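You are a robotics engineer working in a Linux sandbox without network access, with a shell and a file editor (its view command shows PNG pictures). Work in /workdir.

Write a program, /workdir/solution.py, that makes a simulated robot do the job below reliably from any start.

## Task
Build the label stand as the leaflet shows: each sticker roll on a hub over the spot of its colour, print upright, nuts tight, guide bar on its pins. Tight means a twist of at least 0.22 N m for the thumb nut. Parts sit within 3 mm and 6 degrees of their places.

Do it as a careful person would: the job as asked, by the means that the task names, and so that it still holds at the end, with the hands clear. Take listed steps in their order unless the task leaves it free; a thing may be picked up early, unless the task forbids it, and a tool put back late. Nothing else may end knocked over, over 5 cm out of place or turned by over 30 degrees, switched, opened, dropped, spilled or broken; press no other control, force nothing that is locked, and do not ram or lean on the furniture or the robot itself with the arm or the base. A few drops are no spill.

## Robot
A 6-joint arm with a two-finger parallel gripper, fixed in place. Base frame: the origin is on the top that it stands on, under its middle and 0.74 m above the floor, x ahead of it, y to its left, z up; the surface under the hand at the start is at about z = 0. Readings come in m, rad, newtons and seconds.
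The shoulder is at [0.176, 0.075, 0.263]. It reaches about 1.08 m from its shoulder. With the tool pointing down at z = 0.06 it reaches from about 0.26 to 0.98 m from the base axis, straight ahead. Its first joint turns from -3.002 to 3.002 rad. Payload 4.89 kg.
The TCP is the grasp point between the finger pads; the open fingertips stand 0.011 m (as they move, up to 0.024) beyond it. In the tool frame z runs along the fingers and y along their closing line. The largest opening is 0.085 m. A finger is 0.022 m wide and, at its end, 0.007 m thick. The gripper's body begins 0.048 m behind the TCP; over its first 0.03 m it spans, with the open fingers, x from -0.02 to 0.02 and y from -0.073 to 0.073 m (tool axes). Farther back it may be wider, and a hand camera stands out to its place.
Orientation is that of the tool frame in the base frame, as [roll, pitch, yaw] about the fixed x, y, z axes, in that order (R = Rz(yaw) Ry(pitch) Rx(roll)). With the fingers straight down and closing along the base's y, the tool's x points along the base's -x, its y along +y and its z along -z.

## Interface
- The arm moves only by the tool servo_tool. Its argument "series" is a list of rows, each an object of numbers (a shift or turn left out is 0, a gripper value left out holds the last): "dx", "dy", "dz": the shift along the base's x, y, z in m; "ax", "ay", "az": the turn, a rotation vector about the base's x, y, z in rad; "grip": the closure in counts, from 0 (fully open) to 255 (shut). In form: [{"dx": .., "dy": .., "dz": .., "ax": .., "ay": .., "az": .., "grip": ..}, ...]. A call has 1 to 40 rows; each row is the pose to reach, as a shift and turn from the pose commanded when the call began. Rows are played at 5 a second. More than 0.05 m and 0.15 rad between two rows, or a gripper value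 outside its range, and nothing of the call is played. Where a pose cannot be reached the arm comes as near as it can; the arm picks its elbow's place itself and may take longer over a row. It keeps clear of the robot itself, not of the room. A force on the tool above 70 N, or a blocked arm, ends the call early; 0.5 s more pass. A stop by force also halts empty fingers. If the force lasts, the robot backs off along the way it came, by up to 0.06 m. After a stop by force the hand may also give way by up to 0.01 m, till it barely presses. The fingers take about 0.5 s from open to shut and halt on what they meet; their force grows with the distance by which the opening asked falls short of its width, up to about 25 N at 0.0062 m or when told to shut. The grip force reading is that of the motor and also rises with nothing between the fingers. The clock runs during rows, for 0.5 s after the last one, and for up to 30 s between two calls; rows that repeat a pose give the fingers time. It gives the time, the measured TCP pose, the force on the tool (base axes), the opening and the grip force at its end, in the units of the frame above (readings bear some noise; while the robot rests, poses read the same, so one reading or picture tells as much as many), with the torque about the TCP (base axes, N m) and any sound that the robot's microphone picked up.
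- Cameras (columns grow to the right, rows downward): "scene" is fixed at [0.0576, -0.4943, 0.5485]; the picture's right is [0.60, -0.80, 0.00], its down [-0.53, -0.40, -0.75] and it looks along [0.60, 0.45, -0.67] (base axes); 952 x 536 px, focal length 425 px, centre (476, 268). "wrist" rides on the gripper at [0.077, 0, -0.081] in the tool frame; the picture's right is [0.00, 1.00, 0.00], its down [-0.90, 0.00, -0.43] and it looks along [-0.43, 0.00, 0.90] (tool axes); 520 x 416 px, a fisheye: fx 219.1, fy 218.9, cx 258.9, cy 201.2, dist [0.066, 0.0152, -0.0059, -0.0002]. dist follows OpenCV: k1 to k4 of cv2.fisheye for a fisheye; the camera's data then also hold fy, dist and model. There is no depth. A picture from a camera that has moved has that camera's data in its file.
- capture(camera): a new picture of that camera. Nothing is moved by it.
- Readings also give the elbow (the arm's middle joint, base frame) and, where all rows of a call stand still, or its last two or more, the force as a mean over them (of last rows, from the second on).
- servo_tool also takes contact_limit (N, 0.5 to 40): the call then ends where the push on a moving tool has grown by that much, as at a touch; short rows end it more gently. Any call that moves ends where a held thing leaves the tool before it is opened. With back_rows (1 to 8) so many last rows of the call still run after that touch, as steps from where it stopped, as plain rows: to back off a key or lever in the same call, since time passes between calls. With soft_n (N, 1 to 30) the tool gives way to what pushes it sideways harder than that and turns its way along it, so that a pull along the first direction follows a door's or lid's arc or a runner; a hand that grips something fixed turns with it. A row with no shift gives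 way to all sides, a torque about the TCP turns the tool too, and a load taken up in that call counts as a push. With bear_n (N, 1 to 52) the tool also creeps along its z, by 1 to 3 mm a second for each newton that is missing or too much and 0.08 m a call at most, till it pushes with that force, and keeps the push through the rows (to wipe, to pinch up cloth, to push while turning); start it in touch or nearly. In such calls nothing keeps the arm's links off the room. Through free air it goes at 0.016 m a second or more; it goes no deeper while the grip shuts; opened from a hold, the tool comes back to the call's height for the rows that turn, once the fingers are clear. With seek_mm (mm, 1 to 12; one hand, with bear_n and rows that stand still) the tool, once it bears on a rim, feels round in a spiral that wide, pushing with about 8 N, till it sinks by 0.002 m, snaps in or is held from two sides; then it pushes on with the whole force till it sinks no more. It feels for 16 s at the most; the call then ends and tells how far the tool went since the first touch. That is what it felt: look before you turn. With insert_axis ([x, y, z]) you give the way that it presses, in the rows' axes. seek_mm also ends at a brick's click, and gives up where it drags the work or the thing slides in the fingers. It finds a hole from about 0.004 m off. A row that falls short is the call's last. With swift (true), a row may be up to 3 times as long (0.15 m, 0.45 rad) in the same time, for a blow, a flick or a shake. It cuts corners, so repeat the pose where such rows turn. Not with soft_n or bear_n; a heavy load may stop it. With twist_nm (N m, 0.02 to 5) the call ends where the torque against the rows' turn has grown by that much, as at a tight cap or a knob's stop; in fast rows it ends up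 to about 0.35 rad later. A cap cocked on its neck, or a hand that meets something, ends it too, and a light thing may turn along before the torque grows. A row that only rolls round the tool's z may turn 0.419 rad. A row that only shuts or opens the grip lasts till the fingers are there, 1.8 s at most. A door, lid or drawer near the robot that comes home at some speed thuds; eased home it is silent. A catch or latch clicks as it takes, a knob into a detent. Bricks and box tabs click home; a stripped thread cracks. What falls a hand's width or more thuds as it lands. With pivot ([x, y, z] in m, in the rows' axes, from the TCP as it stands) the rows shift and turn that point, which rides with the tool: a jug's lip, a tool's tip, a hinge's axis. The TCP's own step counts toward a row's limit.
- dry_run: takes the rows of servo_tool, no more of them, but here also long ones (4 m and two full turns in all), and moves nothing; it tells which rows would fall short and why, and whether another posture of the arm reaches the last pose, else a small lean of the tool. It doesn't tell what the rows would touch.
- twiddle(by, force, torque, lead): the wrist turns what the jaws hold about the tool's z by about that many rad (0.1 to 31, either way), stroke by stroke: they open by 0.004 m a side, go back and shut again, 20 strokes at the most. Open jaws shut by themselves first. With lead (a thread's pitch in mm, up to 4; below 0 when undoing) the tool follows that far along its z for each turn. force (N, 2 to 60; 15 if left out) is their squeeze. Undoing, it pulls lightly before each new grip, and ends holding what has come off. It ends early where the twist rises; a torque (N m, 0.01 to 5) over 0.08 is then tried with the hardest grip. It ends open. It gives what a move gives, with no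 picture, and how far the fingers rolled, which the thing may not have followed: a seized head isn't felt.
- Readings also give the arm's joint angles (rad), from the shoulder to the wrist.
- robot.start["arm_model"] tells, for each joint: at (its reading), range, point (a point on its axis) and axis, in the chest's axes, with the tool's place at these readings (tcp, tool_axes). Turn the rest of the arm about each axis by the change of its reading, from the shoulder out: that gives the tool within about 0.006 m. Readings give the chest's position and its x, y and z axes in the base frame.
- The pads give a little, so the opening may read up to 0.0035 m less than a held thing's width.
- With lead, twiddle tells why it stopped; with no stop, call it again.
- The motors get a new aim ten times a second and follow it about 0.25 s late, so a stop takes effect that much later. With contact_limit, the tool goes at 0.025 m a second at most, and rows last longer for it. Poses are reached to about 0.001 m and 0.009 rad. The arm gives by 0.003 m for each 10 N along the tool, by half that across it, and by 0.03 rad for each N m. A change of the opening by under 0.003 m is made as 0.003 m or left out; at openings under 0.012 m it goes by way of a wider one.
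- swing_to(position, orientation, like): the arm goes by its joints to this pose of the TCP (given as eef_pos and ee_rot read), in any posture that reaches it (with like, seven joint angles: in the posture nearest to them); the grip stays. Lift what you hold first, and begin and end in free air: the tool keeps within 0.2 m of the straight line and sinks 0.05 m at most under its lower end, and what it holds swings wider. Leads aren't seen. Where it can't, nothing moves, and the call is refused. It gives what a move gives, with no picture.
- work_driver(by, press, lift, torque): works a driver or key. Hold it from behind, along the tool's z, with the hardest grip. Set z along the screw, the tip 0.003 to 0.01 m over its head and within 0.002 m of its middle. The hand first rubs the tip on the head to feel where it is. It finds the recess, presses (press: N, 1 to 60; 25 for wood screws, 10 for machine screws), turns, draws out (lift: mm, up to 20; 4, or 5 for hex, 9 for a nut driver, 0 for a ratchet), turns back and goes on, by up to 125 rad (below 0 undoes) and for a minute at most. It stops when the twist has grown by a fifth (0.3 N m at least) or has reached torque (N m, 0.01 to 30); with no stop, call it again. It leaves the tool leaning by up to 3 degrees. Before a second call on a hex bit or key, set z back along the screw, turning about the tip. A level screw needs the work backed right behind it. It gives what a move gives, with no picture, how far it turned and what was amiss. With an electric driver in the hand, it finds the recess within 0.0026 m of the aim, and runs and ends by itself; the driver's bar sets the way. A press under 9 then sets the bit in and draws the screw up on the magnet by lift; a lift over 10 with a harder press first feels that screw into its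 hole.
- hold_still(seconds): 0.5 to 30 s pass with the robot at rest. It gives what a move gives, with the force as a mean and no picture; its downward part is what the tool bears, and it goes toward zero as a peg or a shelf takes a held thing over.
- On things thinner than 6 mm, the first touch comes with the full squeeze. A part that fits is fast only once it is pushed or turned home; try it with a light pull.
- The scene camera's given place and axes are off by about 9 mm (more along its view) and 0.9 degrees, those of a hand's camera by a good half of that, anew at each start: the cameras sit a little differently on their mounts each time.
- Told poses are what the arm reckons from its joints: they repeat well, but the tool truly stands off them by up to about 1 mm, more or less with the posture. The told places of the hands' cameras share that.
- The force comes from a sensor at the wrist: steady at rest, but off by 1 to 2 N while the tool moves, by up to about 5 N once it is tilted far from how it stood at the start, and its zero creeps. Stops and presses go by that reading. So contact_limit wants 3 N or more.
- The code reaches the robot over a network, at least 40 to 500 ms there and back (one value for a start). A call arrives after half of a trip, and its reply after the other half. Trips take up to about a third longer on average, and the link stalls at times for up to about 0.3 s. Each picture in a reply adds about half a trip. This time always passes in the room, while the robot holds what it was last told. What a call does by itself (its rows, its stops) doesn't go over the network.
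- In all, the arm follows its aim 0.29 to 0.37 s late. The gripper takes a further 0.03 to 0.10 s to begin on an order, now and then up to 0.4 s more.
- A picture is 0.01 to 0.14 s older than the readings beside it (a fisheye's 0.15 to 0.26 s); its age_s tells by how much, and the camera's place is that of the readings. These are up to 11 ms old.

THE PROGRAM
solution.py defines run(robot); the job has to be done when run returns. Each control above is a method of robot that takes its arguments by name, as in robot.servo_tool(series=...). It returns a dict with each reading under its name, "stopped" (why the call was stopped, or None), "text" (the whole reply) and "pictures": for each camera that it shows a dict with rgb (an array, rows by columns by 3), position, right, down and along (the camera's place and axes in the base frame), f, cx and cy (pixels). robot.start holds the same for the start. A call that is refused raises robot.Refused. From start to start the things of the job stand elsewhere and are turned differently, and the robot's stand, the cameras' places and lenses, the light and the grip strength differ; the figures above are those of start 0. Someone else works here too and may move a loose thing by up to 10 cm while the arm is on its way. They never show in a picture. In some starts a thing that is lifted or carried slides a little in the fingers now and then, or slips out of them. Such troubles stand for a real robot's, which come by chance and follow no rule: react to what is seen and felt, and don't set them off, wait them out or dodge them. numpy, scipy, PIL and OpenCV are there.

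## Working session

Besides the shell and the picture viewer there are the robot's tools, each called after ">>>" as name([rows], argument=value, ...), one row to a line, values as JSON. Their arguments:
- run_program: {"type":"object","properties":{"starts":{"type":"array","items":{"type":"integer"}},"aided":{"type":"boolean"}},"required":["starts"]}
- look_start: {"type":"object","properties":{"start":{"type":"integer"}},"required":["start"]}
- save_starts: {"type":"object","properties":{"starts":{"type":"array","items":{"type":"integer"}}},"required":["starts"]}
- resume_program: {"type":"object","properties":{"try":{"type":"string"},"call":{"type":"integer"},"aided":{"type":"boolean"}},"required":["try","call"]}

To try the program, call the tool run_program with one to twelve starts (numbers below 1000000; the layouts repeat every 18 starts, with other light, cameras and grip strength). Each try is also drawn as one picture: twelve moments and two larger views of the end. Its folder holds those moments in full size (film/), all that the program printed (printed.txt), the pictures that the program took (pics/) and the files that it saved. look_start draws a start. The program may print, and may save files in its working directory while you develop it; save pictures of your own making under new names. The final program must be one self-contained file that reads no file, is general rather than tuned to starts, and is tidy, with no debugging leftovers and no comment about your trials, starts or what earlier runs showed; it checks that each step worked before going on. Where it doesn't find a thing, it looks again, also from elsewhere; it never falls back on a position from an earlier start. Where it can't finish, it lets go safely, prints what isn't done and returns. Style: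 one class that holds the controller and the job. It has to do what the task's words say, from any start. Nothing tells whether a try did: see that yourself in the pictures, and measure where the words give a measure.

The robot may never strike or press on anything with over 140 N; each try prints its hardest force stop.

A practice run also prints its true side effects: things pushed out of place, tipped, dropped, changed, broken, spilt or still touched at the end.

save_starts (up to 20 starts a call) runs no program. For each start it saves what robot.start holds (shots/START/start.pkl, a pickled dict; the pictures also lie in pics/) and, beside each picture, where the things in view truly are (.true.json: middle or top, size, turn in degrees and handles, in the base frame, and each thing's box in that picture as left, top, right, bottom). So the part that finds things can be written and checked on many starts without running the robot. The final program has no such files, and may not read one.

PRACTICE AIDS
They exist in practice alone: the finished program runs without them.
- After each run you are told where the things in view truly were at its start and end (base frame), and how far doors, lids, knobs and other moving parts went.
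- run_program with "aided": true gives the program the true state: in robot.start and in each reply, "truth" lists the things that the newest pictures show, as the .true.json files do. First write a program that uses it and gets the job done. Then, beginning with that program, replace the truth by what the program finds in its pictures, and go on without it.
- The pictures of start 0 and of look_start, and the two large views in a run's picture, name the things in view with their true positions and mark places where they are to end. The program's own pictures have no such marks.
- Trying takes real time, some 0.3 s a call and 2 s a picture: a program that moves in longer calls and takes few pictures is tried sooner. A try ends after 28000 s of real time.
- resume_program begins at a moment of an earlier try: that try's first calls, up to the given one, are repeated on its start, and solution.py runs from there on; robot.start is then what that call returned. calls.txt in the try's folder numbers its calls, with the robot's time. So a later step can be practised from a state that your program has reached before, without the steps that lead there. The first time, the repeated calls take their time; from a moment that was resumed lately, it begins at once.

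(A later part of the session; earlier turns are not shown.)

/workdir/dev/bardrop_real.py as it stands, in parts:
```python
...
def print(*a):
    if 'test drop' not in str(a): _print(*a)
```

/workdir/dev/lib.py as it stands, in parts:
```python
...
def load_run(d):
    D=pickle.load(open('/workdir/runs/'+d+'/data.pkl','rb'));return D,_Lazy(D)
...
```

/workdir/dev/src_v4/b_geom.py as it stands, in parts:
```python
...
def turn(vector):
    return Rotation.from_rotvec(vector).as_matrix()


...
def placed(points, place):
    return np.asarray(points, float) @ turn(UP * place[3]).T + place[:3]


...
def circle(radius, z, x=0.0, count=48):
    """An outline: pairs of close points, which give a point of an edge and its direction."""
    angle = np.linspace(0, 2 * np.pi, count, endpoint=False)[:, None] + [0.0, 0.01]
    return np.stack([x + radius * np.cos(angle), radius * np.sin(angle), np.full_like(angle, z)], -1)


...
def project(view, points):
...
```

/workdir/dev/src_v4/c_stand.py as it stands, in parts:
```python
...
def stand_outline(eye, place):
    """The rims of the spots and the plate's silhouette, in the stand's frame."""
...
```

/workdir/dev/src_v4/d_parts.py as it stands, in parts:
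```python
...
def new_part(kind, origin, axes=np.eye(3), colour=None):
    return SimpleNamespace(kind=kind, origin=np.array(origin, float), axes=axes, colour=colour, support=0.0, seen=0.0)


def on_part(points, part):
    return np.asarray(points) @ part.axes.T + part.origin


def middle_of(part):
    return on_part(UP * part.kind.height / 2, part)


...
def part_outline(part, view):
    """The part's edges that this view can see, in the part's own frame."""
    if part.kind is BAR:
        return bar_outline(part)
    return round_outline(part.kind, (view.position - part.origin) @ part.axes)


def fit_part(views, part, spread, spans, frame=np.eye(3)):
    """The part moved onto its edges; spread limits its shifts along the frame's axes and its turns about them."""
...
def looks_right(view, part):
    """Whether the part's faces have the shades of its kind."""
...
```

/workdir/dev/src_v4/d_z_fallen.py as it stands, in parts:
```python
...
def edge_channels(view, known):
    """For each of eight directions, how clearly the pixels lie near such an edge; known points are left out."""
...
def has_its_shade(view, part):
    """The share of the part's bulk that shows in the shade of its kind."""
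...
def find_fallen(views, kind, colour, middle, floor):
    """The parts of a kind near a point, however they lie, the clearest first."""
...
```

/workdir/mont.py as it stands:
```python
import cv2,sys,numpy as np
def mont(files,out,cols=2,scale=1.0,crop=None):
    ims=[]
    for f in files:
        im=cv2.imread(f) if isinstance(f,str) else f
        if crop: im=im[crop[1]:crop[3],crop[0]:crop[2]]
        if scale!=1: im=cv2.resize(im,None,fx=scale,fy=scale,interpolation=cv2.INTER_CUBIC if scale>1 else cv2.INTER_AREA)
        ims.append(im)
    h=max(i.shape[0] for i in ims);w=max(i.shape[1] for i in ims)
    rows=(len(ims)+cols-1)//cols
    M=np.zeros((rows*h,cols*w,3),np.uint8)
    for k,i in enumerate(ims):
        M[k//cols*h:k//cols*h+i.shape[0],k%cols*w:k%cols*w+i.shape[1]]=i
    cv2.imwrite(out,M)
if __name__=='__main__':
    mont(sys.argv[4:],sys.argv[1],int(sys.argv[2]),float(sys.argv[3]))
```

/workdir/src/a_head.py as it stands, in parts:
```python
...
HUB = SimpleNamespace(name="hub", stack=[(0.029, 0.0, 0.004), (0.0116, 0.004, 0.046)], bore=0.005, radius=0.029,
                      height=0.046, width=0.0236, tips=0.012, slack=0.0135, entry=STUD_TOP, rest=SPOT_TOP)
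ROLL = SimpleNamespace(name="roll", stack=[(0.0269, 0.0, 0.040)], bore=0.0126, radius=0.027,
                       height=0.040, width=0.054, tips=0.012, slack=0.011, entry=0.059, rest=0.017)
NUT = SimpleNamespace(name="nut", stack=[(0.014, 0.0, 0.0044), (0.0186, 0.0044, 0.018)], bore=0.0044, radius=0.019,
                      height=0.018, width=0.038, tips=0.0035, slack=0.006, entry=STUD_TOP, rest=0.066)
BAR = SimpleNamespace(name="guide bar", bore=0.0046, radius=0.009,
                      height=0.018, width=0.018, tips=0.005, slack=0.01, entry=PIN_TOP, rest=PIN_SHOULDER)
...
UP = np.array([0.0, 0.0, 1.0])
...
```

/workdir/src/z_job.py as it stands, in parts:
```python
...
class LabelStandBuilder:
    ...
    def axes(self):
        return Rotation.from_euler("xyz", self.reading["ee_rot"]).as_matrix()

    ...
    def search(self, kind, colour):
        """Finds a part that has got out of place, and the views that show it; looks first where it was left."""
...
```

View /workdir/runs/034_start214/film.png

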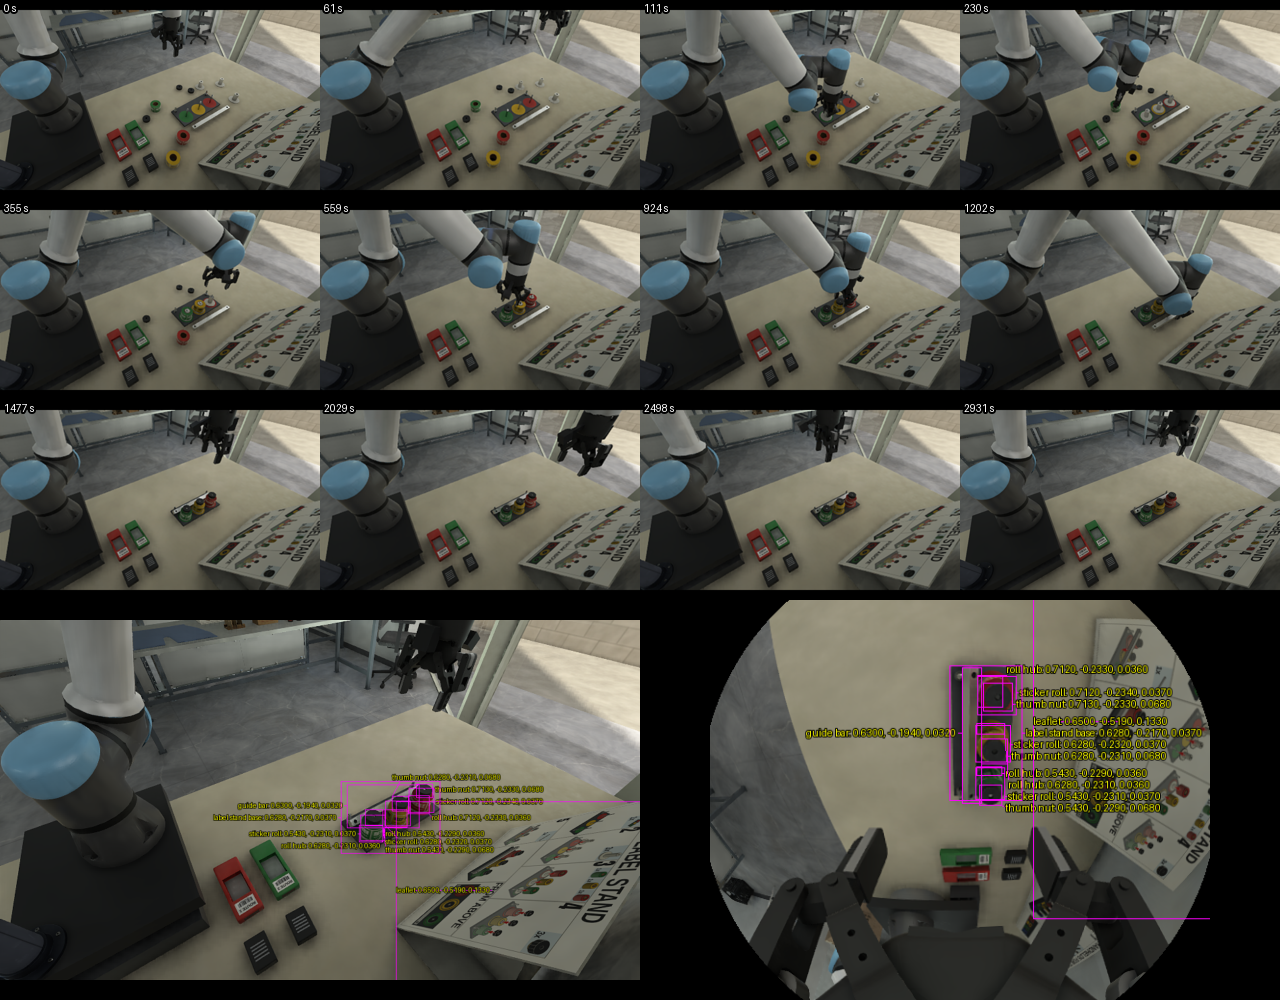

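```bash
cd /workdir && cat src/d_z_fallen.py; ls dev; sed -n 526,556p runs/034_start214/log.txt | cut -c1-200
```

```text
# ---------------------------------------------------------------- finding a part that has fallen

def edge_channels(view, known):
    """For each of eight directions, how clearly the pixels lie near such an edge; known points are left out."""
    down, right = np.gradient(np.log(view.smooth + 10), axis=(0, 1))
    doubled = ((right + 1j * down) ** 2).sum(2)
    strength = (np.clip(np.sqrt(np.abs(doubled)) / 0.06 - 0.2, 0, 1) * view.clear).astype(np.float32)
    for pixel in np.round(project(view, known)).astype(int).tolist():
        cv2.circle(strength, pixel, 2, 0.0, -1)
    channels = np.array([cv2.GaussianBlur(cv2.dilate(strength * np.sin(np.angle(doubled) / 2 - k * np.pi / 8) ** 8,
                                                     np.ones((3, 3))), (0, 0), 1.2) for k in range(8)], np.float32)
    return channels - 0.5 * np.roll(channels, 4, axis=0)


def attitudes(kind):
    """The ways in which a part may lie, about evenly spread."""
    if kind is BAR:
        angles = product(np.arange(0, np.pi, 0.05), (-0.3, -0.15, 0.0, 0.15, 0.3))
    else:
        angles = [(yaw, tilt) for tilt in np.arange(0, 3.2 if kind is HUB else 1.6, np.pi / 12)
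                  for yaw in np.linspace(0, 2 * np.pi, 1 + round(23 * abs(np.sin(tilt))), endpoint=False)]
    return Rotation.from_euler("ZY", list(angles)).as_matrix()


def guess_fallen(views, kind, middle, floor):
    """The poses within 5 cm of a point in which the part's outline meets most edges in all of the views."""
    offsets = np.concatenate([level_grid(UP * z, 0.052, 0.004).reshape(-1, 3) for z in np.arange(-0.012, 0.013, 0.006)])
    centres = [np.r_[middle[:2], floor + z] for z in (0.02, 0.05, 0.08)]
    width = views[0].clear.shape[1]
    shifts = [[np.round(project(view, centre + offsets) - project(view, centre)).astype(np.int32) @ np.int32([1, width])
               for view in views] for centre in centres]
    guesses = []
    for axes in attitudes(kind):
        parts = [new_part(kind, centre - axes[:, 2] * kind.height / 2, axes) for centre in centres]
        outlines = [part_outline(parts[0], view)[::2] for view in views]
        for part, part_shifts in zip(parts, shifts):
            score = -1.0 * (lowest(part) + offsets[:, 2] < floor - 0.006)
            for view, outline, shift in zip(views, outlines, part_shifts):
                start, end = np.moveaxis(project(view, on_part(outline, part)), 1, 0)
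                channel = np.round(np.arctan2(*(end - start).T[::-1]) * 8 / np.pi) % 8
                index = (channel * view.clear.size + np.round(start) @ [1, width]).astype(np.int32)
                score = score + view.channels.take(index[:, None] + shift, mode="clip").mean(0) / len(views)
            guesses.append((score.max(), new_part(kind, part.origin + offsets[score.argmax()], axes)))
    chosen = []
    for _, part in sorted(guesses, key=lambda guess: -guess[0]):
        rivals = [other for other in chosen if np.linalg.norm(middle_of(part) - middle_of(other)) < 0.015]
        if len(rivals) < 5 and (kind is BAR or all(part.axes[:, 2] @ other.axes[:, 2] < 0.92 for other in rivals)):
            chosen.append(part)
    return chosen[:20]


def has_its_shade(view, part):
    """The share of the part's bulk that shows in the shade of its kind."""
    bulk = as_stack(part)
    radius, low, high = bulk.stack[-1]
    points = np.concatenate([circle(0.7 * radius, z, count=8)[:, 0] for z in np.linspace(low, high, 9)[1:-1]])
    rgb = sample(view.rgb, project(view, on_part(points, bulk)))
    light = rgb.max(1) / np.median(view.rgb.max(2)[view.clear > 0])
    if part.kind is ROLL:
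        return min(1.0, 2.6 * coloured(rgb, part.colour).mean())
    if part.kind is NUT:
        return np.mean((light < 0.6) & (saturation(rgb) < 0.4) | brassy(rgb))
    return np.mean((light > 0.35) & (saturation(rgb) < 0.35))


def saturation(rgb):
    return np.ptp(rgb, axis=-1) / (rgb.max(-1) + 1)


def brassy(rgb):
    return (saturation(rgb) > 0.4) & (rgb[..., 0] > rgb[..., 1]) & (rgb[..., 1] > 0.6 * rgb[..., 0])


def brass_in_sight(view, nut):
    """The share of the nut's underside that shows as brass."""
    facing = unit(view.position - nut.origin) @ nut.axes[:, 2] < -0.15
    return facing * brassy(ring_colours(view, nut, 0.009, 0.0)).mean()


def right_way_up(views, part):
    """The part, turned over if the views show that it is: a nut's brass is below, a label's headline above."""
    evidence = 0.0
    for view in views:
        eye = unit((view.position - middle_of(part)) @ part.axes)
        if part.kind is NUT:
            face = ring_colours(view, part, 0.009, part.kind.height + 0.002 if eye[2] > 0 else 0.002)
            evidence += eye[2] * (1 - 3 * brassy(face).mean())
        elif part.kind is ROLL and np.hypot(*eye[:2]) > 0.3:
            angle, z = np.meshgrid(np.arctan2(eye[1], eye[0]) + np.linspace(-0.8, 0.8, 44),
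                                   [0.012, 0.014, 0.016, 0.024, 0.026, 0.028])
            side = np.stack([ROLL.radius * np.cos(angle), ROLL.radius * np.sin(angle), z], -1)
            shade = np.log(sample(view.rgb, project(view, on_part(side, part))) + 10)
            contrast = np.abs(shade - gaussian_filter1d(shade, 4, axis=1)).reshape(2, -1).mean(1) + 0.01
            ink = shade.reshape(2, -1).mean(1) * (-1 if part.colour in DARK_PRINT else 1)
            lower, upper = np.log(contrast) + 1.5 * ink
            evidence += np.hypot(*eye[:2]) * (upper - lower)
    if evidence > -0.1:
        return part
    _, low, high = part.kind.stack[-1]
    return new_part(part.kind, on_part(UP * (low + high), part), part.axes * [1, -1, -1], part.colour)


def levelled(views, part):
    """The part standing level on one of its ends, if the views bear that out about as well."""
    along = part.axes[:, 2] * np.sign(part.axes[2, 2])
    if along[2] < 0.96:
        return part
    axes = turn(np.cross(along, UP)) @ part.axes
    level = new_part(part.kind, middle_of(part) - axes[:, 2] * part.kind.height / 2, axes, part.colour)
    level = fit_part(views, level, [0.003] * 3 + [0.0] * 3, (3, 2, 1.5))
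    return level if level.support > part.support - 0.04 else part


def find_fallen(views, kind, colour, middle, floor):
    """The parts of a kind near a point, however they lie, the clearest first."""
    spread, found = [0.005] * 3 + [0.15] * 3, []
    for part in guess_fallen(views, kind, middle, floor):
        part.colour = colour
        if np.mean([has_its_shade(view, part) for view in views]) < 0.4:
            continue
        part = max((fit_part(views, part, spread, spans) for spans in ((6, 4, 2), (2,))), key=lambda fit: fit.support)
        part = levelled(views, fit_part(views, right_way_up(views, part), spread, (3, 2, 1.5)))
        # A bar that shows no dark bores lies on its side, unless it is high enough to have the pins in them.
        if kind is BAR and lowest(part) < floor + 0.02 and not any(looks_right(view, part) for view in views):
            axes = part.axes @ turn([np.pi / 2, 0.0, 0.0])
            part = fit_part(views, new_part(BAR, middle_of(part) - axes[:, 2] * BAR.radius, axes), spread, (2, 1.5))
        if kind is NUT:     # half of a tipped nut's rims are dark on dark, so its brass counts as well
            part.support += 0.15 * max(brass_in_sight(view, part) for view in views)
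        if (part.support > 0.55 and part.seen > 0.4 and lowest(part) > floor - 0.005
                and np.mean([has_its_shade(view, part) for view in views]) > 0.55):
            found.append(part)
    return sorted(found, key=lambda part: -part.support)


bar.py
bardrop.py
bardrop_real.py
barstory.sh
base.py
collect.py
drop.py
dry.py
edit.py
evalset.py
geo.py
held.py
lib.py
m0.npy
mkset.py
one.py
quick.py
set
set_old
slip.py
src_v1
src_v2
src_v3
src_v4
story.py
t1.py
t10.py
t11.py
t12.py
t13.py
t14.py
t15.py
t16.py
t17.py
t2.py
t20.py
t21.py
t22.py
t3.py
t30.py
t31.py
t4.py
t5.py
t6.py
t7.py
t8.py
t9.py
trace.py
v1.py
  #388 t1215.2 servo  [ 638.6 -191.4  123.2] [179.1  -1.    0. ] F [0.4, 0.7, -1.1] op 0.0385  
  #389 t1217.2 hold_ {'seconds': 1.0} [ 638.6 -191.4  123.2] [179.1  -1.    0. ] F [0.0, 1.1, -1.0] op 0.0385  
!! fit test drop
  #390 t1218.8 servo  [ 638.3 -191.4  134.9] [179.1  -1.    0. ] F [-0.4, 0.2, -1.0] op 0.0385  
  #391 t1220.8 servo  [ 638.3 -191.5  134.8] [179.1  -1.    0. ] F [-0.4, 0.5, -1.0] op 0.0853  
> fit guide bar 1
  #393 t1223.0 servo  [ 628.9 -176.9  134.6] [178.6   0.1  -0.1] F [0.2, -0.4, -1.0] op 0.0853  
  #394 t1224.4 servo  [ 628.9 -177.   134.6] [178.6   0.   -0.1] F [0.0, -0.5, -0.9] op 0.0853  
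  #395 capture pic94
= follow_stand True [ 627.74 -231.3    -0.  ] -1.21
= height_on_stand 0.012481327042442664 
  #396 t1226.8 servo  [ 628.9 -177.   134.6] [178.6   0.   -0.1] F [0.0, -0.5, -0.9] op 0.0853  
> retrieve guide bar None
> look_from_three_sides [ 0.6385 -0.1915  0.1232]
  #397 t1229.2 servo  [ 628.8 -177.   309.8] [178.6   0.   -0.1] F [-0.1, 0.5, -0.9] op 0.0853  
  #398 t1234.3 servo  [ 537.  -157.3  309.6] [-29.8  -0.1   0. ] F [0.2, 0.2, -0.7] op 0.0853  
  #399 t1235.9 servo  [ 530.3 -156.3  309.9] [-18.   0.   0.] F [0.4, 0.7, -0.5] op 0.0853  
  #400 capture pic95
  #401 t1239.4 servo  [783.  -92.2 309.7] [-18.1   0.   -0. ] F [-0.5, 0.2, -0.9] op 0.0853  
  #402 capture pic96
  #403 t1243.0 servo  [ 695.1 -358.2  309.4] [-18.1   0.    0.1] F [-0.1, 0.3, -0.3] op 0.0853  
  #404 capture pic97
= search [guide bar  o[ 629.8 -186.2   20.5] z[ 0.014  0.827 -0.562] s0.65, [, , ]]  TRUE [(' bar', [0.621, -0.193, 0.033], 25)]
> hover_over guide bar  o[ 629.8 -186.2   20.5] z[ 0.014  0.827 -0.562] s0.65
  #406 t1260.5 servo  [ 627.9 -210.7  309.8] [-18.   -0.1  -0. ] F [-0.3, -0.5, -0.5] op 0.0853  
  #407 t1262.7 servo  [ 628.2 -210.8  149.5] [-18.1   0.   -0. ] F [-0.4, 0.1, -0.4] op 0.0853  
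  #408 t1265.2 servo  [ 579.7 -175.   149.9] [ -0.9 -17.1  -0.4] F [0.6, -0.6, -1.4] op 0.0853  
  #409 t1266.9 servo  [ 579.7 -175.   135. ] [ -0.9 -17.1  -0.3] F [-0.2, 0.0, -0.6] op 0.0853  
  #410 capture pic98
> grip guide bar  o[ 630.  -186.2   20.5] z[ 0.013  0.834 -0.552] s0.61 [-0.033   0.0006  0.0001]
  #411 t1269.5 servo  [ 579.6 -175.1  135. ] [ -1.  -17.3  -0.1] F [0.2, -0.5, -1.2] op 0.0325  
```

```bash
cd /workdir && cat src/d_parts.py
```

```text
# ---------------------------------------------------------------- finding the parts

def new_part(kind, origin, axes=np.eye(3), colour=None):
    return SimpleNamespace(kind=kind, origin=np.array(origin, float), axes=axes, colour=colour, support=0.0, seen=0.0)


def on_part(points, part):
    return np.asarray(points) @ part.axes.T + part.origin


def middle_of(part):
    return on_part(UP * part.kind.height / 2, part)


def as_stack(part):
    """The part's bulk as a stack of cylinders, with the frame that it stands in."""
    if part.kind is BAR:
        return SimpleNamespace(origin=middle_of(part), axes=part.axes[:, [1, 2, 0]],
                               stack=[(0.011, -BAR_HALF_LENGTH, BAR_HALF_LENGTH)])
    return SimpleNamespace(origin=part.origin, axes=part.axes, stack=part.kind.stack)


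def extent(part, direction):
    """How far the part reaches from its middle in a direction."""
    bulk = as_stack(part)
    *across, along = direction @ bulk.axes
    return (bulk.origin - middle_of(part)) @ direction + max(
        z * along + min(radius, part.kind.radius) * np.hypot(*across) for radius, *ends in bulk.stack for z in ends)


def lowest(part):
    return middle_of(part)[2] - extent(part, -UP)


def hidden_by_stack(points, eye, stack, margin=-0.0002):
    along = unit(eye - points)[:, None] * np.arange(0.001, 0.2, 0.0015)[:, None] + points[:, None]
    radius = np.hypot(along[..., 0], along[..., 1])
    return np.any([((radius < r + margin) & (along[..., 2] > low - margin) & (along[..., 2] < high + margin)).any(1)
                   for r, low, high in stack], axis=0)


def in_sight(points, eye, parts):
    """Which of the points none of the parts hides."""
    seen = np.ones(len(points), bool)
    for bulk in map(as_stack, parts):
        seen &= ~hidden_by_stack((points - bulk.origin) @ bulk.axes, (eye - bulk.origin) @ bulk.axes, bulk.stack, 0.003)
    return seen


def bar_outline(part):
    """The edges of the bar's upper face."""
    quarter = round(np.arctan2(-part.axes[2, 1], part.axes[2, 2]) / (np.pi / 2))
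    pieces = [rectangle(BAR_HALF_LENGTH, -BAR.radius, BAR.radius, BAR.radius, (36, 6))]
    if quarter % 2 == 0:
        pieces += [circle(BAR.bore, BAR.radius, x, 20) for x in (-PIN_X, PIN_X)]
    return np.concatenate(pieces) @ turn([quarter * np.pi / 2, 0.0, 0.0]).T + UP * BAR.radius


def round_outline(kind, eye):
    """The rims and flanks of a round part that show from the eye."""
    below, above = eye[2] < 0, eye[2] > kind.height
    pieces = [circle(kind.bore, z, count=24) for z, shows in ((0.0, below), (kind.height, above)) if shows]
    for radius, low, high in kind.stack:
        if high - low < 0.01:
            pieces.append(circle(radius, high if kind is HUB and not below else low))
            continue
        margin = LABEL_MARGIN * (kind is ROLL)
        pieces.append(circle(radius, high - margin * (not above)))
        if kind is not HUB:
            pieces.append(circle(radius, low + margin * (not below)))
        distance = np.hypot(*eye[:2])
        if distance > 2 * radius:
            for side in (-1, 1):
                angle = np.arctan2(eye[1], eye[0]) + side * np.arccos(radius / distance)
                x, y = radius * np.cos(angle), radius * np.sin(angle)
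                pieces.append(line([x, y, low], [x, y, high], round(330 * (high - low))))
    outline = np.concatenate(pieces)
    return outline[~hidden_by_stack(outline[:, 0], eye, kind.stack)]


def part_outline(part, view):
    """The part's edges that this view can see, in the part's own frame."""
    if part.kind is BAR:
        return bar_outline(part)
    return round_outline(part.kind, (view.position - part.origin) @ part.axes)


def fit_part(views, part, spread, spans, frame=np.eye(3)):
    """The part moved onto its edges; spread limits its shifts along the frame's axes and its turns about them."""
    outlines = [part_outline(part, view) for view in views]
    shown = [in_sight(on_part(outline[:, 0], part), view.position, view.blockers)
             for view, outline in zip(views, outlines)]
    pairs = [(view, outline[mask]) for view, outline, mask in zip(views, outlines, shown) if mask.sum() > 8]
    if not pairs:
        return new_part(part.kind, part.origin, part.axes, part.colour)
    top = UP * part.kind.height

    def moved(numbers):
        axes = turn(frame @ numbers[3:]) @ part.axes
        return new_part(part.kind, part.origin + frame @ numbers[:3] + (part.axes - axes) @ top, axes, part.colour)

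    def model(numbers):
        trial = moved(numbers)
        return [(view, on_part(outline, trial)) for view, outline in pairs]

    numbers = fit_outlines(model, np.zeros(6), spread, spans)
    fitted = moved(numbers)
    support, seen = np.array([edge_support(view, outline) for view, outline in model(numbers)]).T
    counts = seen * [len(outline) for _, outline in pairs]
    fitted.support, fitted.seen = support @ counts / max(counts.sum(), 1), counts.sum() / sum(map(len, outlines))
    return fitted


def ring_colours(view, part, radius, z, x=0.0):
    return sample(view.rgb, project(view, on_part(circle(radius, z, x)[:, 0], part)))


def dark_bores(view, middle, reach, z, cell=0.001):
    """Points at height z where a small dark hole lies in a face that is lighter all round."""
    grid = level_grid([middle[0], middle[1], z], reach, cell)
    rgb, shown = from_above(view, grid)
    grey = cv2.GaussianBlur(rgb.mean(2), (0, 0), 0.0012 / cell)
    radius = np.hypot(*np.mgrid[-9:10, -9:10]) * cell
    darkest_around = cv2.erode(grey, (np.abs(radius - 0.007) < 0.0005).astype(np.uint8))
    score = (darkest_around - grey) / (darkest_around + 20) * shown
    return [grid[at] for at in peaks(score, 0.1, 0.01 / cell, 40)]


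def guess_parts(view, kind, middle, reach, floor):
    """Places where an upright part of this kind may stand on a level floor."""
    top = floor + kind.height
    if kind is HUB:
        return [new_part(HUB, point - UP * HUB.height) for point in dark_bores(view, middle, reach, top)]
    if kind is BAR:
        return [new_part(BAR, (a + b) / 2 - UP * BAR.height, turn(UP * np.arctan2(b[1] - a[1], b[0] - a[0])))
                for a, b in combinations(dark_bores(view, middle, reach + PIN_X, top), 2)
                if abs(np.linalg.norm(a - b) - 2 * PIN_X) < 0.006]
    cell = 0.002
    grid = level_grid([middle[0], middle[1], top if kind is ROLL else (floor + top) / 2], reach, cell)
    rgb, shown = from_above(view, grid)
    if kind is NUT:
        grey = rgb.max(2)
        scores = {None: 1.1 - ring_mean(grey, 0.0, 0.018, cell) / (ring_mean(grey, 0.022, 0.028, cell) + 1)}
    else:
        masks = {colour: coloured(rgb, colour) for colour in HUES}
        grey = rgb.max(2)
        hole = np.clip(1.3 - ring_mean(grey, 0.0, 0.011, cell) / (ring_mean(grey, 0.015, 0.025, cell) + 1), 0, 1)
        scores = {colour: ring_mean(mask, 0.015, 0.026, cell) * hole for colour, mask in masks.items()}
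    return [new_part(kind, [*grid[at][:2], floor], colour=colour)
            for colour, score in scores.items() for at in peaks(score * shown, 0.45, 0.03 / cell, 14)]


def looks_right(view, part):
    """Whether the part's faces have the shades of its kind."""
    kind = part.kind
    if kind is BAR:
        return all(np.median(ring_colours(view, part, 0.002, kind.height, x))
                   < 0.85 * np.median(ring_colours(view, part, 0.007, kind.height, x)) for x in (-PIN_X, PIN_X))
    if kind is ROLL:
        face = ring_colours(view, part, 0.020, kind.height)
        return coloured(face, part.colour).mean() > 0.75
    around = np.median(ring_colours(view, part, kind.radius + 0.015, 0.0).max(1))
    if kind is NUT:
        face = np.concatenate([ring_colours(view, part, radius, kind.height) for radius in (0.008, 0.014)]).max(1)
        return np.percentile(face, 95) < 0.7 * around and np.ptp(np.percentile(face, [5, 95])) < 0.25 * around
    face = np.concatenate([ring_colours(view, part, 0.0085, kind.height), ring_colours(view, part, 0.022, 0.004)])
    return np.percentile(face.min(1), 10) > 0.5 * around and np.median(np.ptp(face, axis=1) / (face.max(1) + 1)) < 0.25


def find_parts(view, kind, middle, reach, floor):
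    """The upright parts of a kind that the view shows around a point, the clearest first."""
    spread = [0.005, 0.005, 0.0, 0.0, 0.0, 0.03 if kind is BAR else 0.0]
    fitted = [fit_part([view], guess, spread, (4, 2, 1.5))
              for guess in guess_parts(view, kind, middle, reach, floor) if kind is NUT or looks_right(view, guess)]
    return sorted((part for part in fitted if part.seen > 0.6 and part.support > 0.55 and looks_right(view, part)),
                  key=lambda part: -part.support)


def find_held(view, part, tool):
    """The held part near where it was: between the pads it can slide down, and turn about their closing line."""
    free = [0.003, 0.0003, 0.003, 0.003, 0.1, 0.01 * (part.kind is BAR)]

    def refitted(drop, angle, spans=(8, 5, 3)):
        axes = turn(tool[:, 1] * angle) @ part.axes
        origin = part.origin + (part.axes - axes)[:, 2] * part.kind.height - UP * drop
        rough = fit_part([view], new_part(part.kind, origin, axes, part.colour), free, spans, tool)
        return fit_part([view], rough, free, (2, 1.5), tool)

    fits = [refitted(0.0, 0.0, ())]
    if part.kind is not BAR and fits[0].support > 0.5:
        rim = circle(part.kind.stack[-1][0], part.kind.height)[:, 0]
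        shift = np.linalg.norm(project(view, on_part(rim, fits[0])) - project(view, on_part(rim, part)), axis=1)
        if shift.mean() < 1.5:
            return part
    for angles in ((0.0,), (-0.25, 0.25), (-0.55, 0.55, -0.85, 0.85)):
        fits += [refitted(*change) for change in product(np.arange(0.0, 0.8 * part.kind.height, 0.005), angles)]
        best = max(fits, key=lambda fit: fit.support - 0.3 * np.linalg.norm(fit.axes[:, 2] - part.axes[:, 2]))
        if best.support > 0.65:
            break
    return best if best.support > 0.5 else None


def unobstructed(views):
    """The wrist picture's pixels that the open hand doesn't cover: the hand is dark in every view."""
    greys = [cv2.GaussianBlur(view.rgb.max(2), (0, 0), 1.0) for view in views]
    hand = (np.max([grey / np.percentile(grey, 80) for grey in greys], axis=0) < 0.55).astype(np.uint8)
    hand = cv2.morphologyEx(hand, cv2.MORPH_CLOSE, np.ones((9, 9), np.uint8))
    return 1.0 - cv2.dilate(hand, np.ones((5, 5), np.uint8)).astype(np.float32)
```

```bash
cd /workdir && cat dev/trace.py; cat dev/t22.py; cat dev/v1.py; cat build.sh
```

```text
# ======================= development harness (not part of the final program)
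import pickle as _pk, traceback as _tb, functools as _ft
np.set_printoptions(suppress=True, linewidth=200)
_LOG=[];_PICS=[]
_NAMES={'hub':'roll hub','roll':'sticker roll','nut':'thumb nut','guide bar':'guide bar'}
def _log(*a): _LOG.append(' '.join(map(str,a)))
class _Proxy:
    def __init__(s,r): s._r=r; s.start=r.start; s.Refused=r.Refused; s.n=0; s.job=None; s.truth=None
    def __getattr__(s,name):
        f=getattr(s._r,name)
        def call(**kw):
            r=f(**kw); s.n+=1
            if name=='dry_run':
                if 'every' not in r['text']: _log(f'  #{s.n} DRY',len(kw['series']),r['text'][:100])
            elif name=='capture':
                s.truth=r.get('truth'); _log(f'  #{s.n} capture pic{len(_PICS)}')
                j=s.job;p=dict(r['pictures'][kw['camera']]);p.update(n=s.n,truth=s.truth,reading={k:j.reading[k] for k in('eef_pos','ee_rot','opening')},mount=j.mount,place=j.place,known=[(p.kind.name,p.origin,p.axes,p.colour,k<len(j.loose)) for k,p in enumerate(j.loose+(j.on_stand() if j.fitted else []))],held=j.held and (j.held.kind.name,j.held.origin,j.held.axes,j.held.colour));_PICS.append(p)
            else:
                ex={k:v for k,v in r.items() if k not in ('text','clock','eef_pos','ee_rot','ft_force','torque','opening','grasp_force','elbow','chest position','chest axes','truth','pictures',"joints allow a turn about the tool's z of",'joint angles','mean force','stopped') and not k.startswith('stopped')}
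                _log(f'  #{s.n} t{r["clock"]}',name[:5],{k:v for k,v in kw.items() if k!='series'} or '',(np.array(r['eef_pos'])*1000).round(1),np.degrees(tool_angles(Rotation.from_euler('xyz',r['ee_rot']).as_matrix())).round(1),'F',r['ft_force'],'op',r['opening'],(r['stopped'] or '')[:70],ex or '')
            return r
        return call
def _desc(p): return f'{p.kind.name} {p.colour or ""} o{(p.origin*1000).round(1)} z{p.axes[:,2].round(3)} s{p.support:.2f}'
def _fmt(a):
    if isinstance(a,SimpleNamespace): return _desc(a) if hasattr(a,'kind') else getattr(a,'name','')
    if isinstance(a,np.ndarray): return str(np.degrees(tool_angles(a)).round(1)) if a.shape==(3,3) else str(a.round(4))
    if isinstance(a,(list,tuple)): return '['+', '.join(map(_fmt,a))+']'
    return str(a)
def _wrap(name,after=None):
    f=getattr(LabelStandBuilder,name,None)
    if f is None: return
    def g(self,*a,**k):
        if not after: _log('>',name,*map(_fmt,a))
        try: r=f(self,*a,**k)
        except RuntimeError as e: _log('!!',name,e); raise
        if after: _log('=',name,_fmt(r),after(self))
        return r
    setattr(LabelStandBuilder,name,g)
def _held(j):
    p=j.in_hand();c=p.origin+p.axes[:,2]*p.kind.height/2
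    T=[t for t in (j.robot.truth or []) if t['name']==_NAMES[p.kind.name]]
    t=min(T,key=lambda t:np.linalg.norm(t['centre']-c)) if T else None
    return _desc(j.held)+f' tilt{np.degrees(np.arccos(min(1,p.axes[2,2]))):.1f}'+(f' TRUE d{((c-t["centre"])*1000).round(1)} tilt{t["tilt"]}' if t else '')
for _n in ('fit','fetch','grip','carry_over','line_up','slide_on','tighten','press_bar_home','survey','set_down','retrieve','hover_over','roll_bar_over','nudge','look_from_three_sides'): _wrap(_n)
_wrap('measure_held',_held);_wrap('follow_stand',lambda j:f'{(j.place[:3]*1000).round(2)} {np.degrees(j.place[3]):.2f}');_wrap('height_on_stand',lambda j:'')
_wrap('search',lambda j:' TRUE '+str([(t['name'][-4:],t['centre'],t['tilt']) for t in j.robot.truth or [] if t['name'] in _NAMES.values() and np.linalg.norm((t['centre']-j.left_at)[:2])<.15 and (t['tilt']>2 or t['centre'][2] not in (.036,.037,.068))]))
_wrap('take_stock',lambda j:'\n    '+'\n    '.join(map(_desc,j.loose)))
def run(robot):
    px=_Proxy(robot);job=px.job=LabelStandBuilder(px)
    try: job.build()
    except Exception: print(_tb.format_exc()[-600:])
    finally:
        open('log.txt','w').write('\n'.join(_LOG)+'\n')
        _pk.dump(dict(pics=_PICS,open_view=job.open_view,clutter=job.clutter,grid=job.grid),open('data.pkl','wb'))
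exec(open('/workdir/dev/lib.py').read())
def meas(view,part):
    eye = unit((view.position - middle_of(part)) @ part.axes)
    if np.hypot(*eye[:2])<0.3: return None
    angle, z = np.meshgrid(np.arctan2(eye[1], eye[0]) + np.linspace(-0.8, 0.8, 44),np.arange(0.004,0.0361,0.002))
    side = np.stack([ROLL.radius * np.cos(angle), ROLL.radius * np.sin(angle), z], -1)
    px=project(view, on_part(side, part))
    if sample(view.clear,px).mean()<0.9 and view.opening>0.08: return None
    shade = np.log(sample(view.rgb, px) + 10)
    hp=np.abs(shade - gaussian_filter1d(shade, 4, axis=1)).mean((1,2))+0.01
    a=np.log(hp[10:13].mean()/hp[4:7].mean())
    ink=-np.log(np.ptp(sample(view.rgb,px),axis=-1).mean(1)+3)
    return np.hypot(*eye[:2]),a,ink-ink.mean()
R={}
for run in ['012_start%d'%k for k in (10,11,13,15,17,20,25)]:
    D,V=load_run(run)
    for i,v in enumerate(V):
        P=[new_part(ROLL,o,a,c) for n,o,a,c,l in V[max(i,10)].p['known'] if n=='roll' and l and np.linalg.norm(o-v.position)<0.45 and i<10]
        tag='far'
        if v.p['held'] and v.p['held'][0]=='roll': P=[held_part(v)];tag='held'
        for p in P:
            if tag=='far': p=fit_part([v],p,[.003,.003,0,0,0,0],(3,1.5))
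            m=meas(v,p)
            if m: R.setdefault((tag,p.colour),[]).append(m)
    del D,V
for k in sorted(R):
    M=R[k];I=np.array([m[2] for m in M]);b=I[:,10:13].mean(1)-I[:,4:7].mean(1)
    print(k,len(M),'hp',np.percentile([m[1] for m in M],[0,10,50]).round(2),'ink',np.percentile(b,[0,10,50]).round(2),'sum',np.percentile(b+[m[1] for m in M],[0,10,50]).round(2))
pickle.dump(R,open('/tmp/ink.pkl','wb'))
import sys,pickle,cv2,numpy as np
sys.path.insert(0,'/workdir')
from mont import mont
d=pickle.load(open(f'runs/{sys.argv[1]}/data.pkl','rb'))
ims=[cv2.cvtColor(np.asarray(d['pics'][int(i)]['rgb']),cv2.COLOR_RGB2BGR) for i in sys.argv[2:]]
mont(ims,'view/a.png',min(3,len(ims)) if len(ims)!=4 else 2,1.0 if len(ims)>4 else 1.4)
#!/bin/bash
# build.sh [extra dev files]: concatenates src/*.py (+ extras) into solution.py
cd /workdir; cat src/*.py "$@" > solution.py; python3 -m py_compile solution.py && echo built
```

```bash
cd /workdir && cat dev/lib.py; cat > dev/t40.py <<'EOF'
exec(open('/workdir/dev/lib.py').read())
import time
D,V=load_run('034_start214')
K={k.name:k for k in (HUB,ROLL,NUT,BAR)}
def prep(idx):
    views=[V[i] for i in idx]
    for v in views:
        on=[new_part(K[n],o,a,c) for n,o,a,c,l in v.p['known'] if not l]
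        v.blockers=on
        known=[on_part(part_outline(p,v),p) for p in on]
        known.append(placed(stand_outline(v.position,v.p['place']),v.p['place']))
        v.channels=edge_channels(v,np.concatenate(known)[:,0])
    return views
views=prep([95,96,97])
print([ (t['centre'],t['tilt']) for t in views[0].p['truth'] if t['name']=='guide bar'])
t=time.process_time()
F=find_fallen(views,BAR,None,np.array([0.6385,-0.1915]),0.0)
print(time.process_time()-t)
for p in F[:6]: print((middle_of(p)*1000).round(1),p.axes[:,2].round(2),round(p.support,2),round(p.seen,2))
ims=[]
for v in views+[V[98]]:
    im=cv2.resize(cv2.cvtColor(v.rgb.astype(np.uint8),cv2.COLOR_RGB2BGR),None,fx=3,fy=3,interpolation=cv2.INTER_CUBIC)
    c=project(v,middle_of(F[0]))
    for q in project(v,on_part(part_outline(F[0],v)[:,0],F[0])): cv2.circle(im,tuple(np.round(q*3+1).astype(int).tolist()),1,(255,0,255),-1)
    x,y=np.clip(np.round(c*3).astype(int)-350,0,[1560-700,1248-700])
    ims.append(im[y:y+700,x:x+700])
cv2.imwrite('view/a.png',np.vstack([np.hstack(ims[:2]),np.hstack(ims[2:])]))
EOF
python3 dev/t40.py
```

```text
import glob,os,pickle,json,sys,time
sys.path.insert(0,'/workdir')
from mont import mont
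for f in sorted(glob.glob('/workdir/src/[a-y]_*.py')): exec(compile(open(f).read(),f,'exec'))
NAMES={'hub':'roll hub','roll':'sticker roll','nut':'thumb nut','bar':'guide bar','guide bar':'guide bar'}
def load(d):
    D=pickle.load(open(d+'/data.pkl','rb'));V=[remounted(make_view(p),D['mount']) for p in D['pics']]
    clear=unobstructed(V[:10])
    T={}
    for v,p in zip(V,D['pics']):
        v.clear=clear;v.tag=p['tag']
        for t in p['truth'] or []: T[t['name'],tuple(t['centre'])]=t
    return D,V,list(T.values())
np.set_printoptions(suppress=True,linewidth=200,precision=4)
class _Lazy:
    def __init__(s,D): s.D=D
    def __len__(s): return len(s.D['pics'])
    def __iter__(s): return (s[i] for i in range(len(s)))
    def __getitem__(s,i):
        if isinstance(i,slice): return [s[k] for k in range(*i.indices(len(s)))]
        D=s.D;p=D['pics'][i]
        v=remounted(make_view(p),p['mount'] if np.any(p['mount']) else D['pics'][-1]['mount']);v.p=p
        if v.fisheye is not None: v.clear=D['open_view'].copy()
        v.tcp=np.array(p['reading']['eef_pos']);v.tool=Rotation.from_euler('xyz',p['reading']['ee_rot']).as_matrix();v.opening=opening=p['reading']['opening']
        if opening < 0.08 and v.fisheye is not None:
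            half, tip = opening / 2 + 0.001, fingertip_reach(opening) + 0.001
            for side in (-1, 1):
                corners = np.array([(x, side * y, z) for x in (-0.012, 0.012) for y, z in (
                    (half, tip), (half + 0.008, tip), (half + 0.03, -0.02), (0.075, -0.06), (0.016, -0.07))])
                pixels = project(v, corners @ v.tool.T + v.tcp).astype(np.int32)
                cv2.fillConvexPoly(v.clear, cv2.convexHull(pixels), 0.0)
        return v
def load_run(d):
    D=pickle.load(open('/workdir/runs/'+d+'/data.pkl','rb'));return D,_Lazy(D)
def overlay(v,parts,centre=None,half=60,zoom=5,gain=1.0,outlines=()):
    c=project(v,parts[0].origin+parts[0].axes[:,2]*parts[0].kind.height/2) if centre is None else np.array(centre)
    x0,y0=int(c[0])-half,int(c[1])-half
    im=np.pad(np.clip(255*(v.rgb/255)**(1/gain),0,255),((300,300),(300,300),(0,0)))[y0+300:y0+300+2*half,x0+300:x0+300+2*half].astype(np.uint8)
    im=cv2.resize(im[...,::-1].copy(),None,fx=zoom,fy=zoom,interpolation=cv2.INTER_CUBIC)
    O=[part_outline(p,v)[:,0]@p.axes.T+p.origin for p in parts]+list(outlines)
    for o,col in zip(O,[(0,255,0),(0,0,255),(255,255,0),(255,0,255)]*5):
        px=project(v,o);ok=sample(v.clear,px)>0.99
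        for q,k in zip(px,ok): cv2.circle(im,tuple(np.round((q-[x0,y0]+0.5)*zoom-0.5).astype(int).tolist()),1,col if k else (128,128,128),-1)
    return im
import re
KINDS={'hub':HUB,'roll':ROLL,'nut':NUT,'guide bar':BAR}
def grips(d):
    """(kind, index of the picture taken at the grip)"""
    D,V=load_run(d);R=[]
    for i in range(1,len(V)):
        if V[i].p['held'] and not V[i-1].p['held']: R.append((KINDS[V[i].p['held'][0]],i-1))
    return V,R
def held_part(v,src=None):
    n,o,a,c=(src or v).p['held'];return new_part(KINDS[n],v.tcp+v.tool@o,v.tool@a,c)
[([0.621, -0.193, 0.033], 25)]
11.387689967
[ 630.  -178.7   15.5] [-0.01 -0.83  0.56] 0.65 1.0
[ 630.  -178.7   15.5] [ 0.01  0.83 -0.56] 0.64 1.0
[ 631.5 -177.3   12.3] [ 0.03 -0.83  0.56] 0.64 1.0
[ 631.  -175.3   21.7] [ 0.    0.9  -0.44] 0.59 1.0
```

View /workdir/view/a.png

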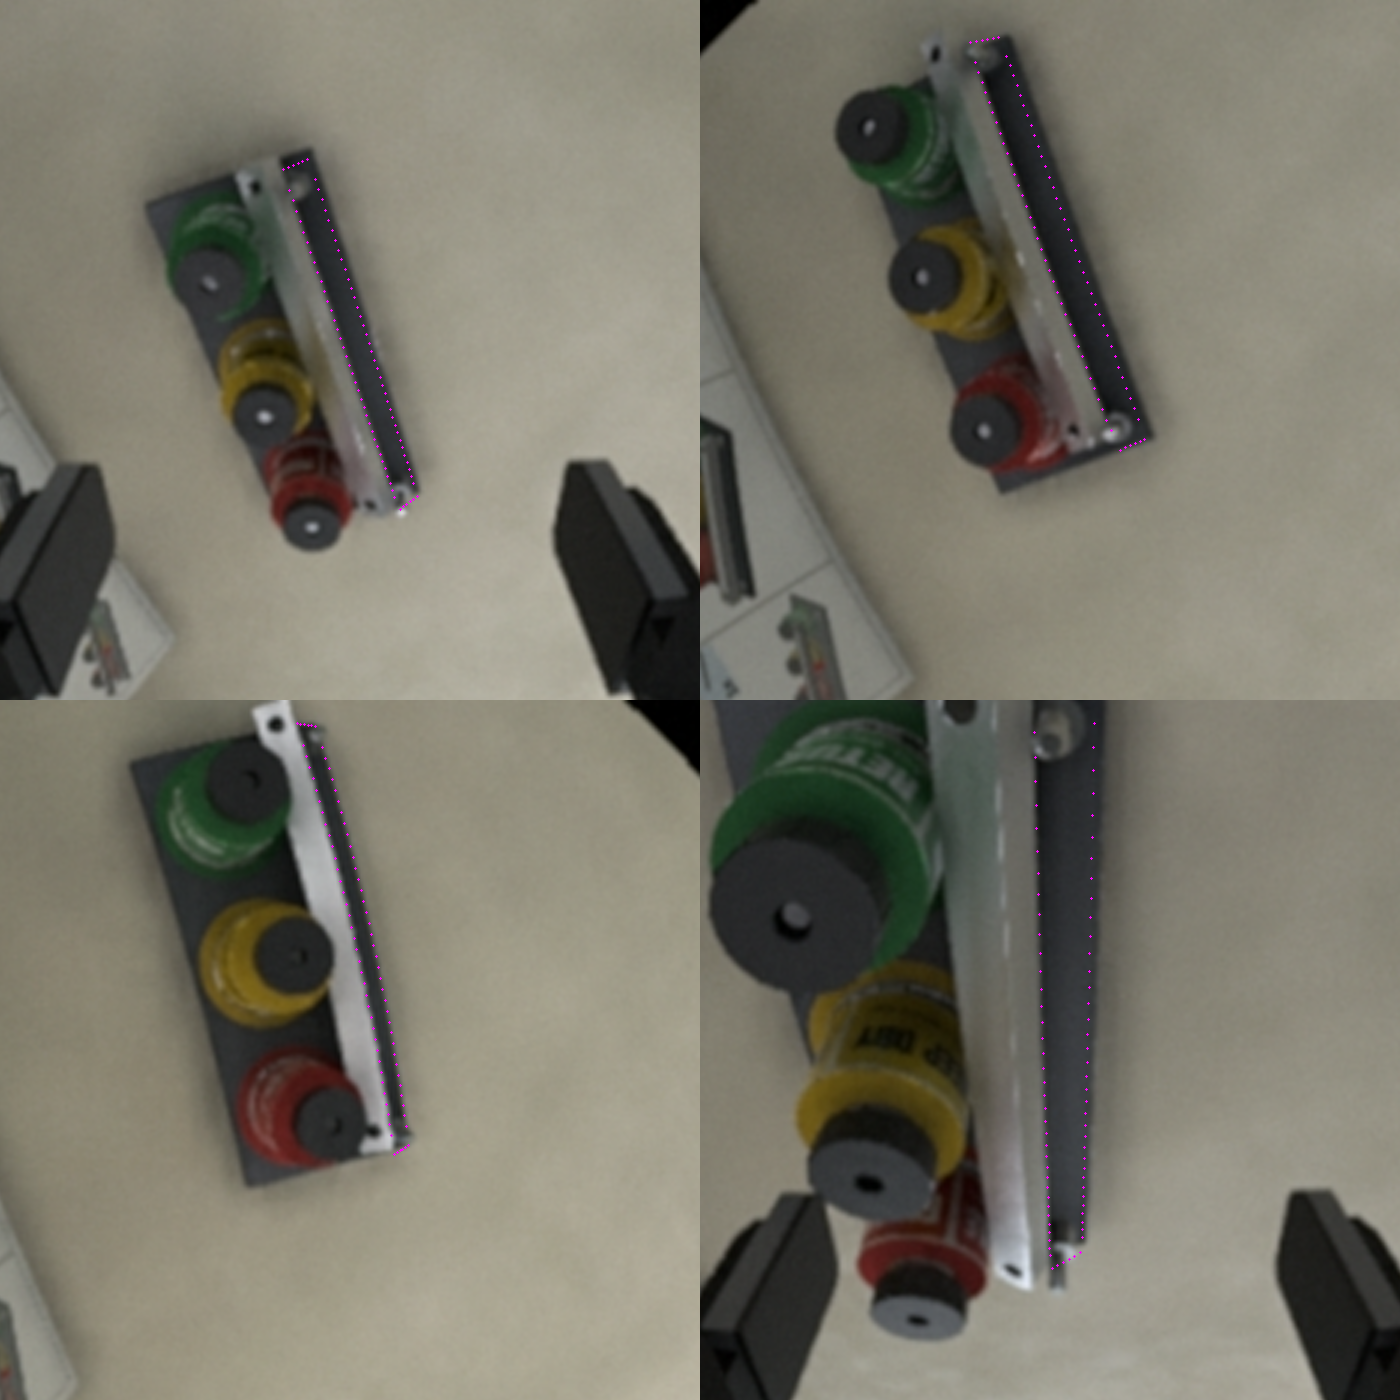

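```bash
cd /workdir && cat > dev/t41.py <<'EOF'
src=open('/workdir/dev/t40.py').read()
exec(src[:src.index('views=prep')])
import re
log=open('runs/034_start214/log.txt').read().split('\n')
S=[];last=[]
for l in log:
    m=re.search(r'capture pic(\d+)',l)
    if m: last.append(int(m.group(1)))
    if l.startswith('= search [guide'): S.append(last[-3:])
for idx in S[:1]+S[5:6]+S[13:14]:
    views=prep(idx)
    T=[t for v in views for t in v.p['truth'] if t['name']=='guide bar'][0]
    print(T['centre'],T['tilt'])
    for sign in (1,-1):
        axes=turn(UP*np.radians(-1.2))@turn([sign*np.radians(T['tilt']),0,0])
        p=new_part(BAR,np.array(T['centre'])-axes[:,2]*0.009,axes)
        f=fit_part(views,p,[0.005]*3+[0.15]*3,(3,2,1.5))
        print(sign,(middle_of(f)*1000).round(1),f.axes[:,2].round(2),round(f.support,2),round(f.seen,2),[round(has_its_shade(v,f),2) for v in views],[looks_right(v,f) for v in views])
    def attitudes(kind):
        A=[(y,p,r) for y in np.arange(0,np.pi,0.05) for p,r in [(-0.3,0),(-0.15,0),(0,0),(0.15,0),(0.3,0),(0,-0.5),(0,0.5)]]
        return Rotation.from_euler("ZYX",A).as_matrix()
    F=find_fallen(views,BAR,None,np.array([0.6385,-0.1915]),0.0)
    for p in F[:4]: print('  F',(middle_of(p)*1000).round(1),p.axes[:,2].round(2),round(p.support,2),round(p.seen,2),[round(has_its_shade(v,p),2) for v in views])
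EOF
python3 dev/t41.py
```

```text
[0.621, -0.193, 0.033] 25
1 [ 620.7 -193.    33.1] [-0.01 -0.45  0.89] 0.86 0.82 [np.float64(1.0), np.float64(1.0), np.float64(0.93)] [True, True, True]
-1 [ 621.2 -193.6   27.4] [0.01 0.66 0.75] 0.4 0.95 [np.float64(1.0), np.float64(1.0), np.float64(0.86)] [False, False, False]
  F [ 619.5 -192.7   34.5] [0.01 0.89 0.45] 0.82 0.79 [np.float64(1.0), np.float64(1.0), np.float64(0.95)]
  F [ 629.2 -192.8   34.5] [0.01 0.89 0.45] 0.78 0.8 [np.float64(1.0), np.float64(0.95), np.float64(0.91)]
  F [ 629.9 -178.7   15.5] [-0.01 -0.83  0.56] 0.65 1.0 [np.float64(0.8), np.float64(0.25), np.float64(0.84)]
  F [ 630.  -178.7   15.5] [-0.01 -0.83  0.56] 0.65 1.0 [np.float64(0.8), np.float64(0.25), np.float64(0.84)]
[0.621, -0.193, 0.032] 32
1 [ 620.9 -193.5   31.8] [-0.01 -0.54  0.84] 0.78 0.84 [np.float64(0.96), np.float64(0.91), np.float64(0.91)] [True, True, True]
-1 [ 620.8 -193.4   31. ] [0.01 0.82 0.57] 0.59 1.0 [np.float64(0.96), np.float64(0.93), np.float64(0.89)] [False, False, False]
  F [ 620.7 -193.6   32.5] [0.02 0.85 0.53] 0.71 0.87 [np.float64(0.96), np.float64(0.91), np.float64(0.91)]
  F [ 628.8 -178.5   15.2] [-0.02 -0.85  0.53] 0.63 1.0 [np.float64(0.88), np.float64(0.25), np.float64(0.8)]
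  F [ 628.8 -178.5   15.2] [-0.02 -0.84  0.54] 0.63 1.0 [np.float64(0.89), np.float64(0.25), np.float64(0.8)]
  F [ 621.1 -173.2   30.1] [-0.02 -0.84  0.54] 0.6 1.0 [np.float64(0.8), np.float64(0.29), np.float64(0.8)]
[0.623, -0.194, 0.032] 34
1 [ 622.4 -193.6   31.3] [-0.02 -0.58  0.81] 0.78 0.82 [np.float64(0.95), np.float64(0.93), np.float64(0.95)] [True, True, True]
-1 [ 623.1 -193.2   31. ] [0.01 0.78 0.62] 0.6 0.99 [np.float64(0.95), np.float64(0.93), np.float64(0.95)] [False, False, False]
  F [ 628.9 -179.    16.7] [ 0.02  0.8  -0.6 ] 0.63 1.0 [np.float64(0.79), np.float64(0.25), np.float64(0.79)]
  F [ 628.9 -179.    16.7] [-0.02 -0.8   0.6 ] 0.63 1.0 [np.float64(0.79), np.float64(0.25), np.float64(0.79)]
  F [ 628.9 -179.    16.7] [ 0.02  0.8  -0.6 ] 0.63 1.0 [np.float64(0.79), np.float64(0.25), np.float64(0.79)]
  F [ 628.9 -179.    16.7] [-0.02 -0.8   0.6 ] 0.63 1.0 [np.float64(0.79), np.float64(0.25), np.float64(0.79)]
```

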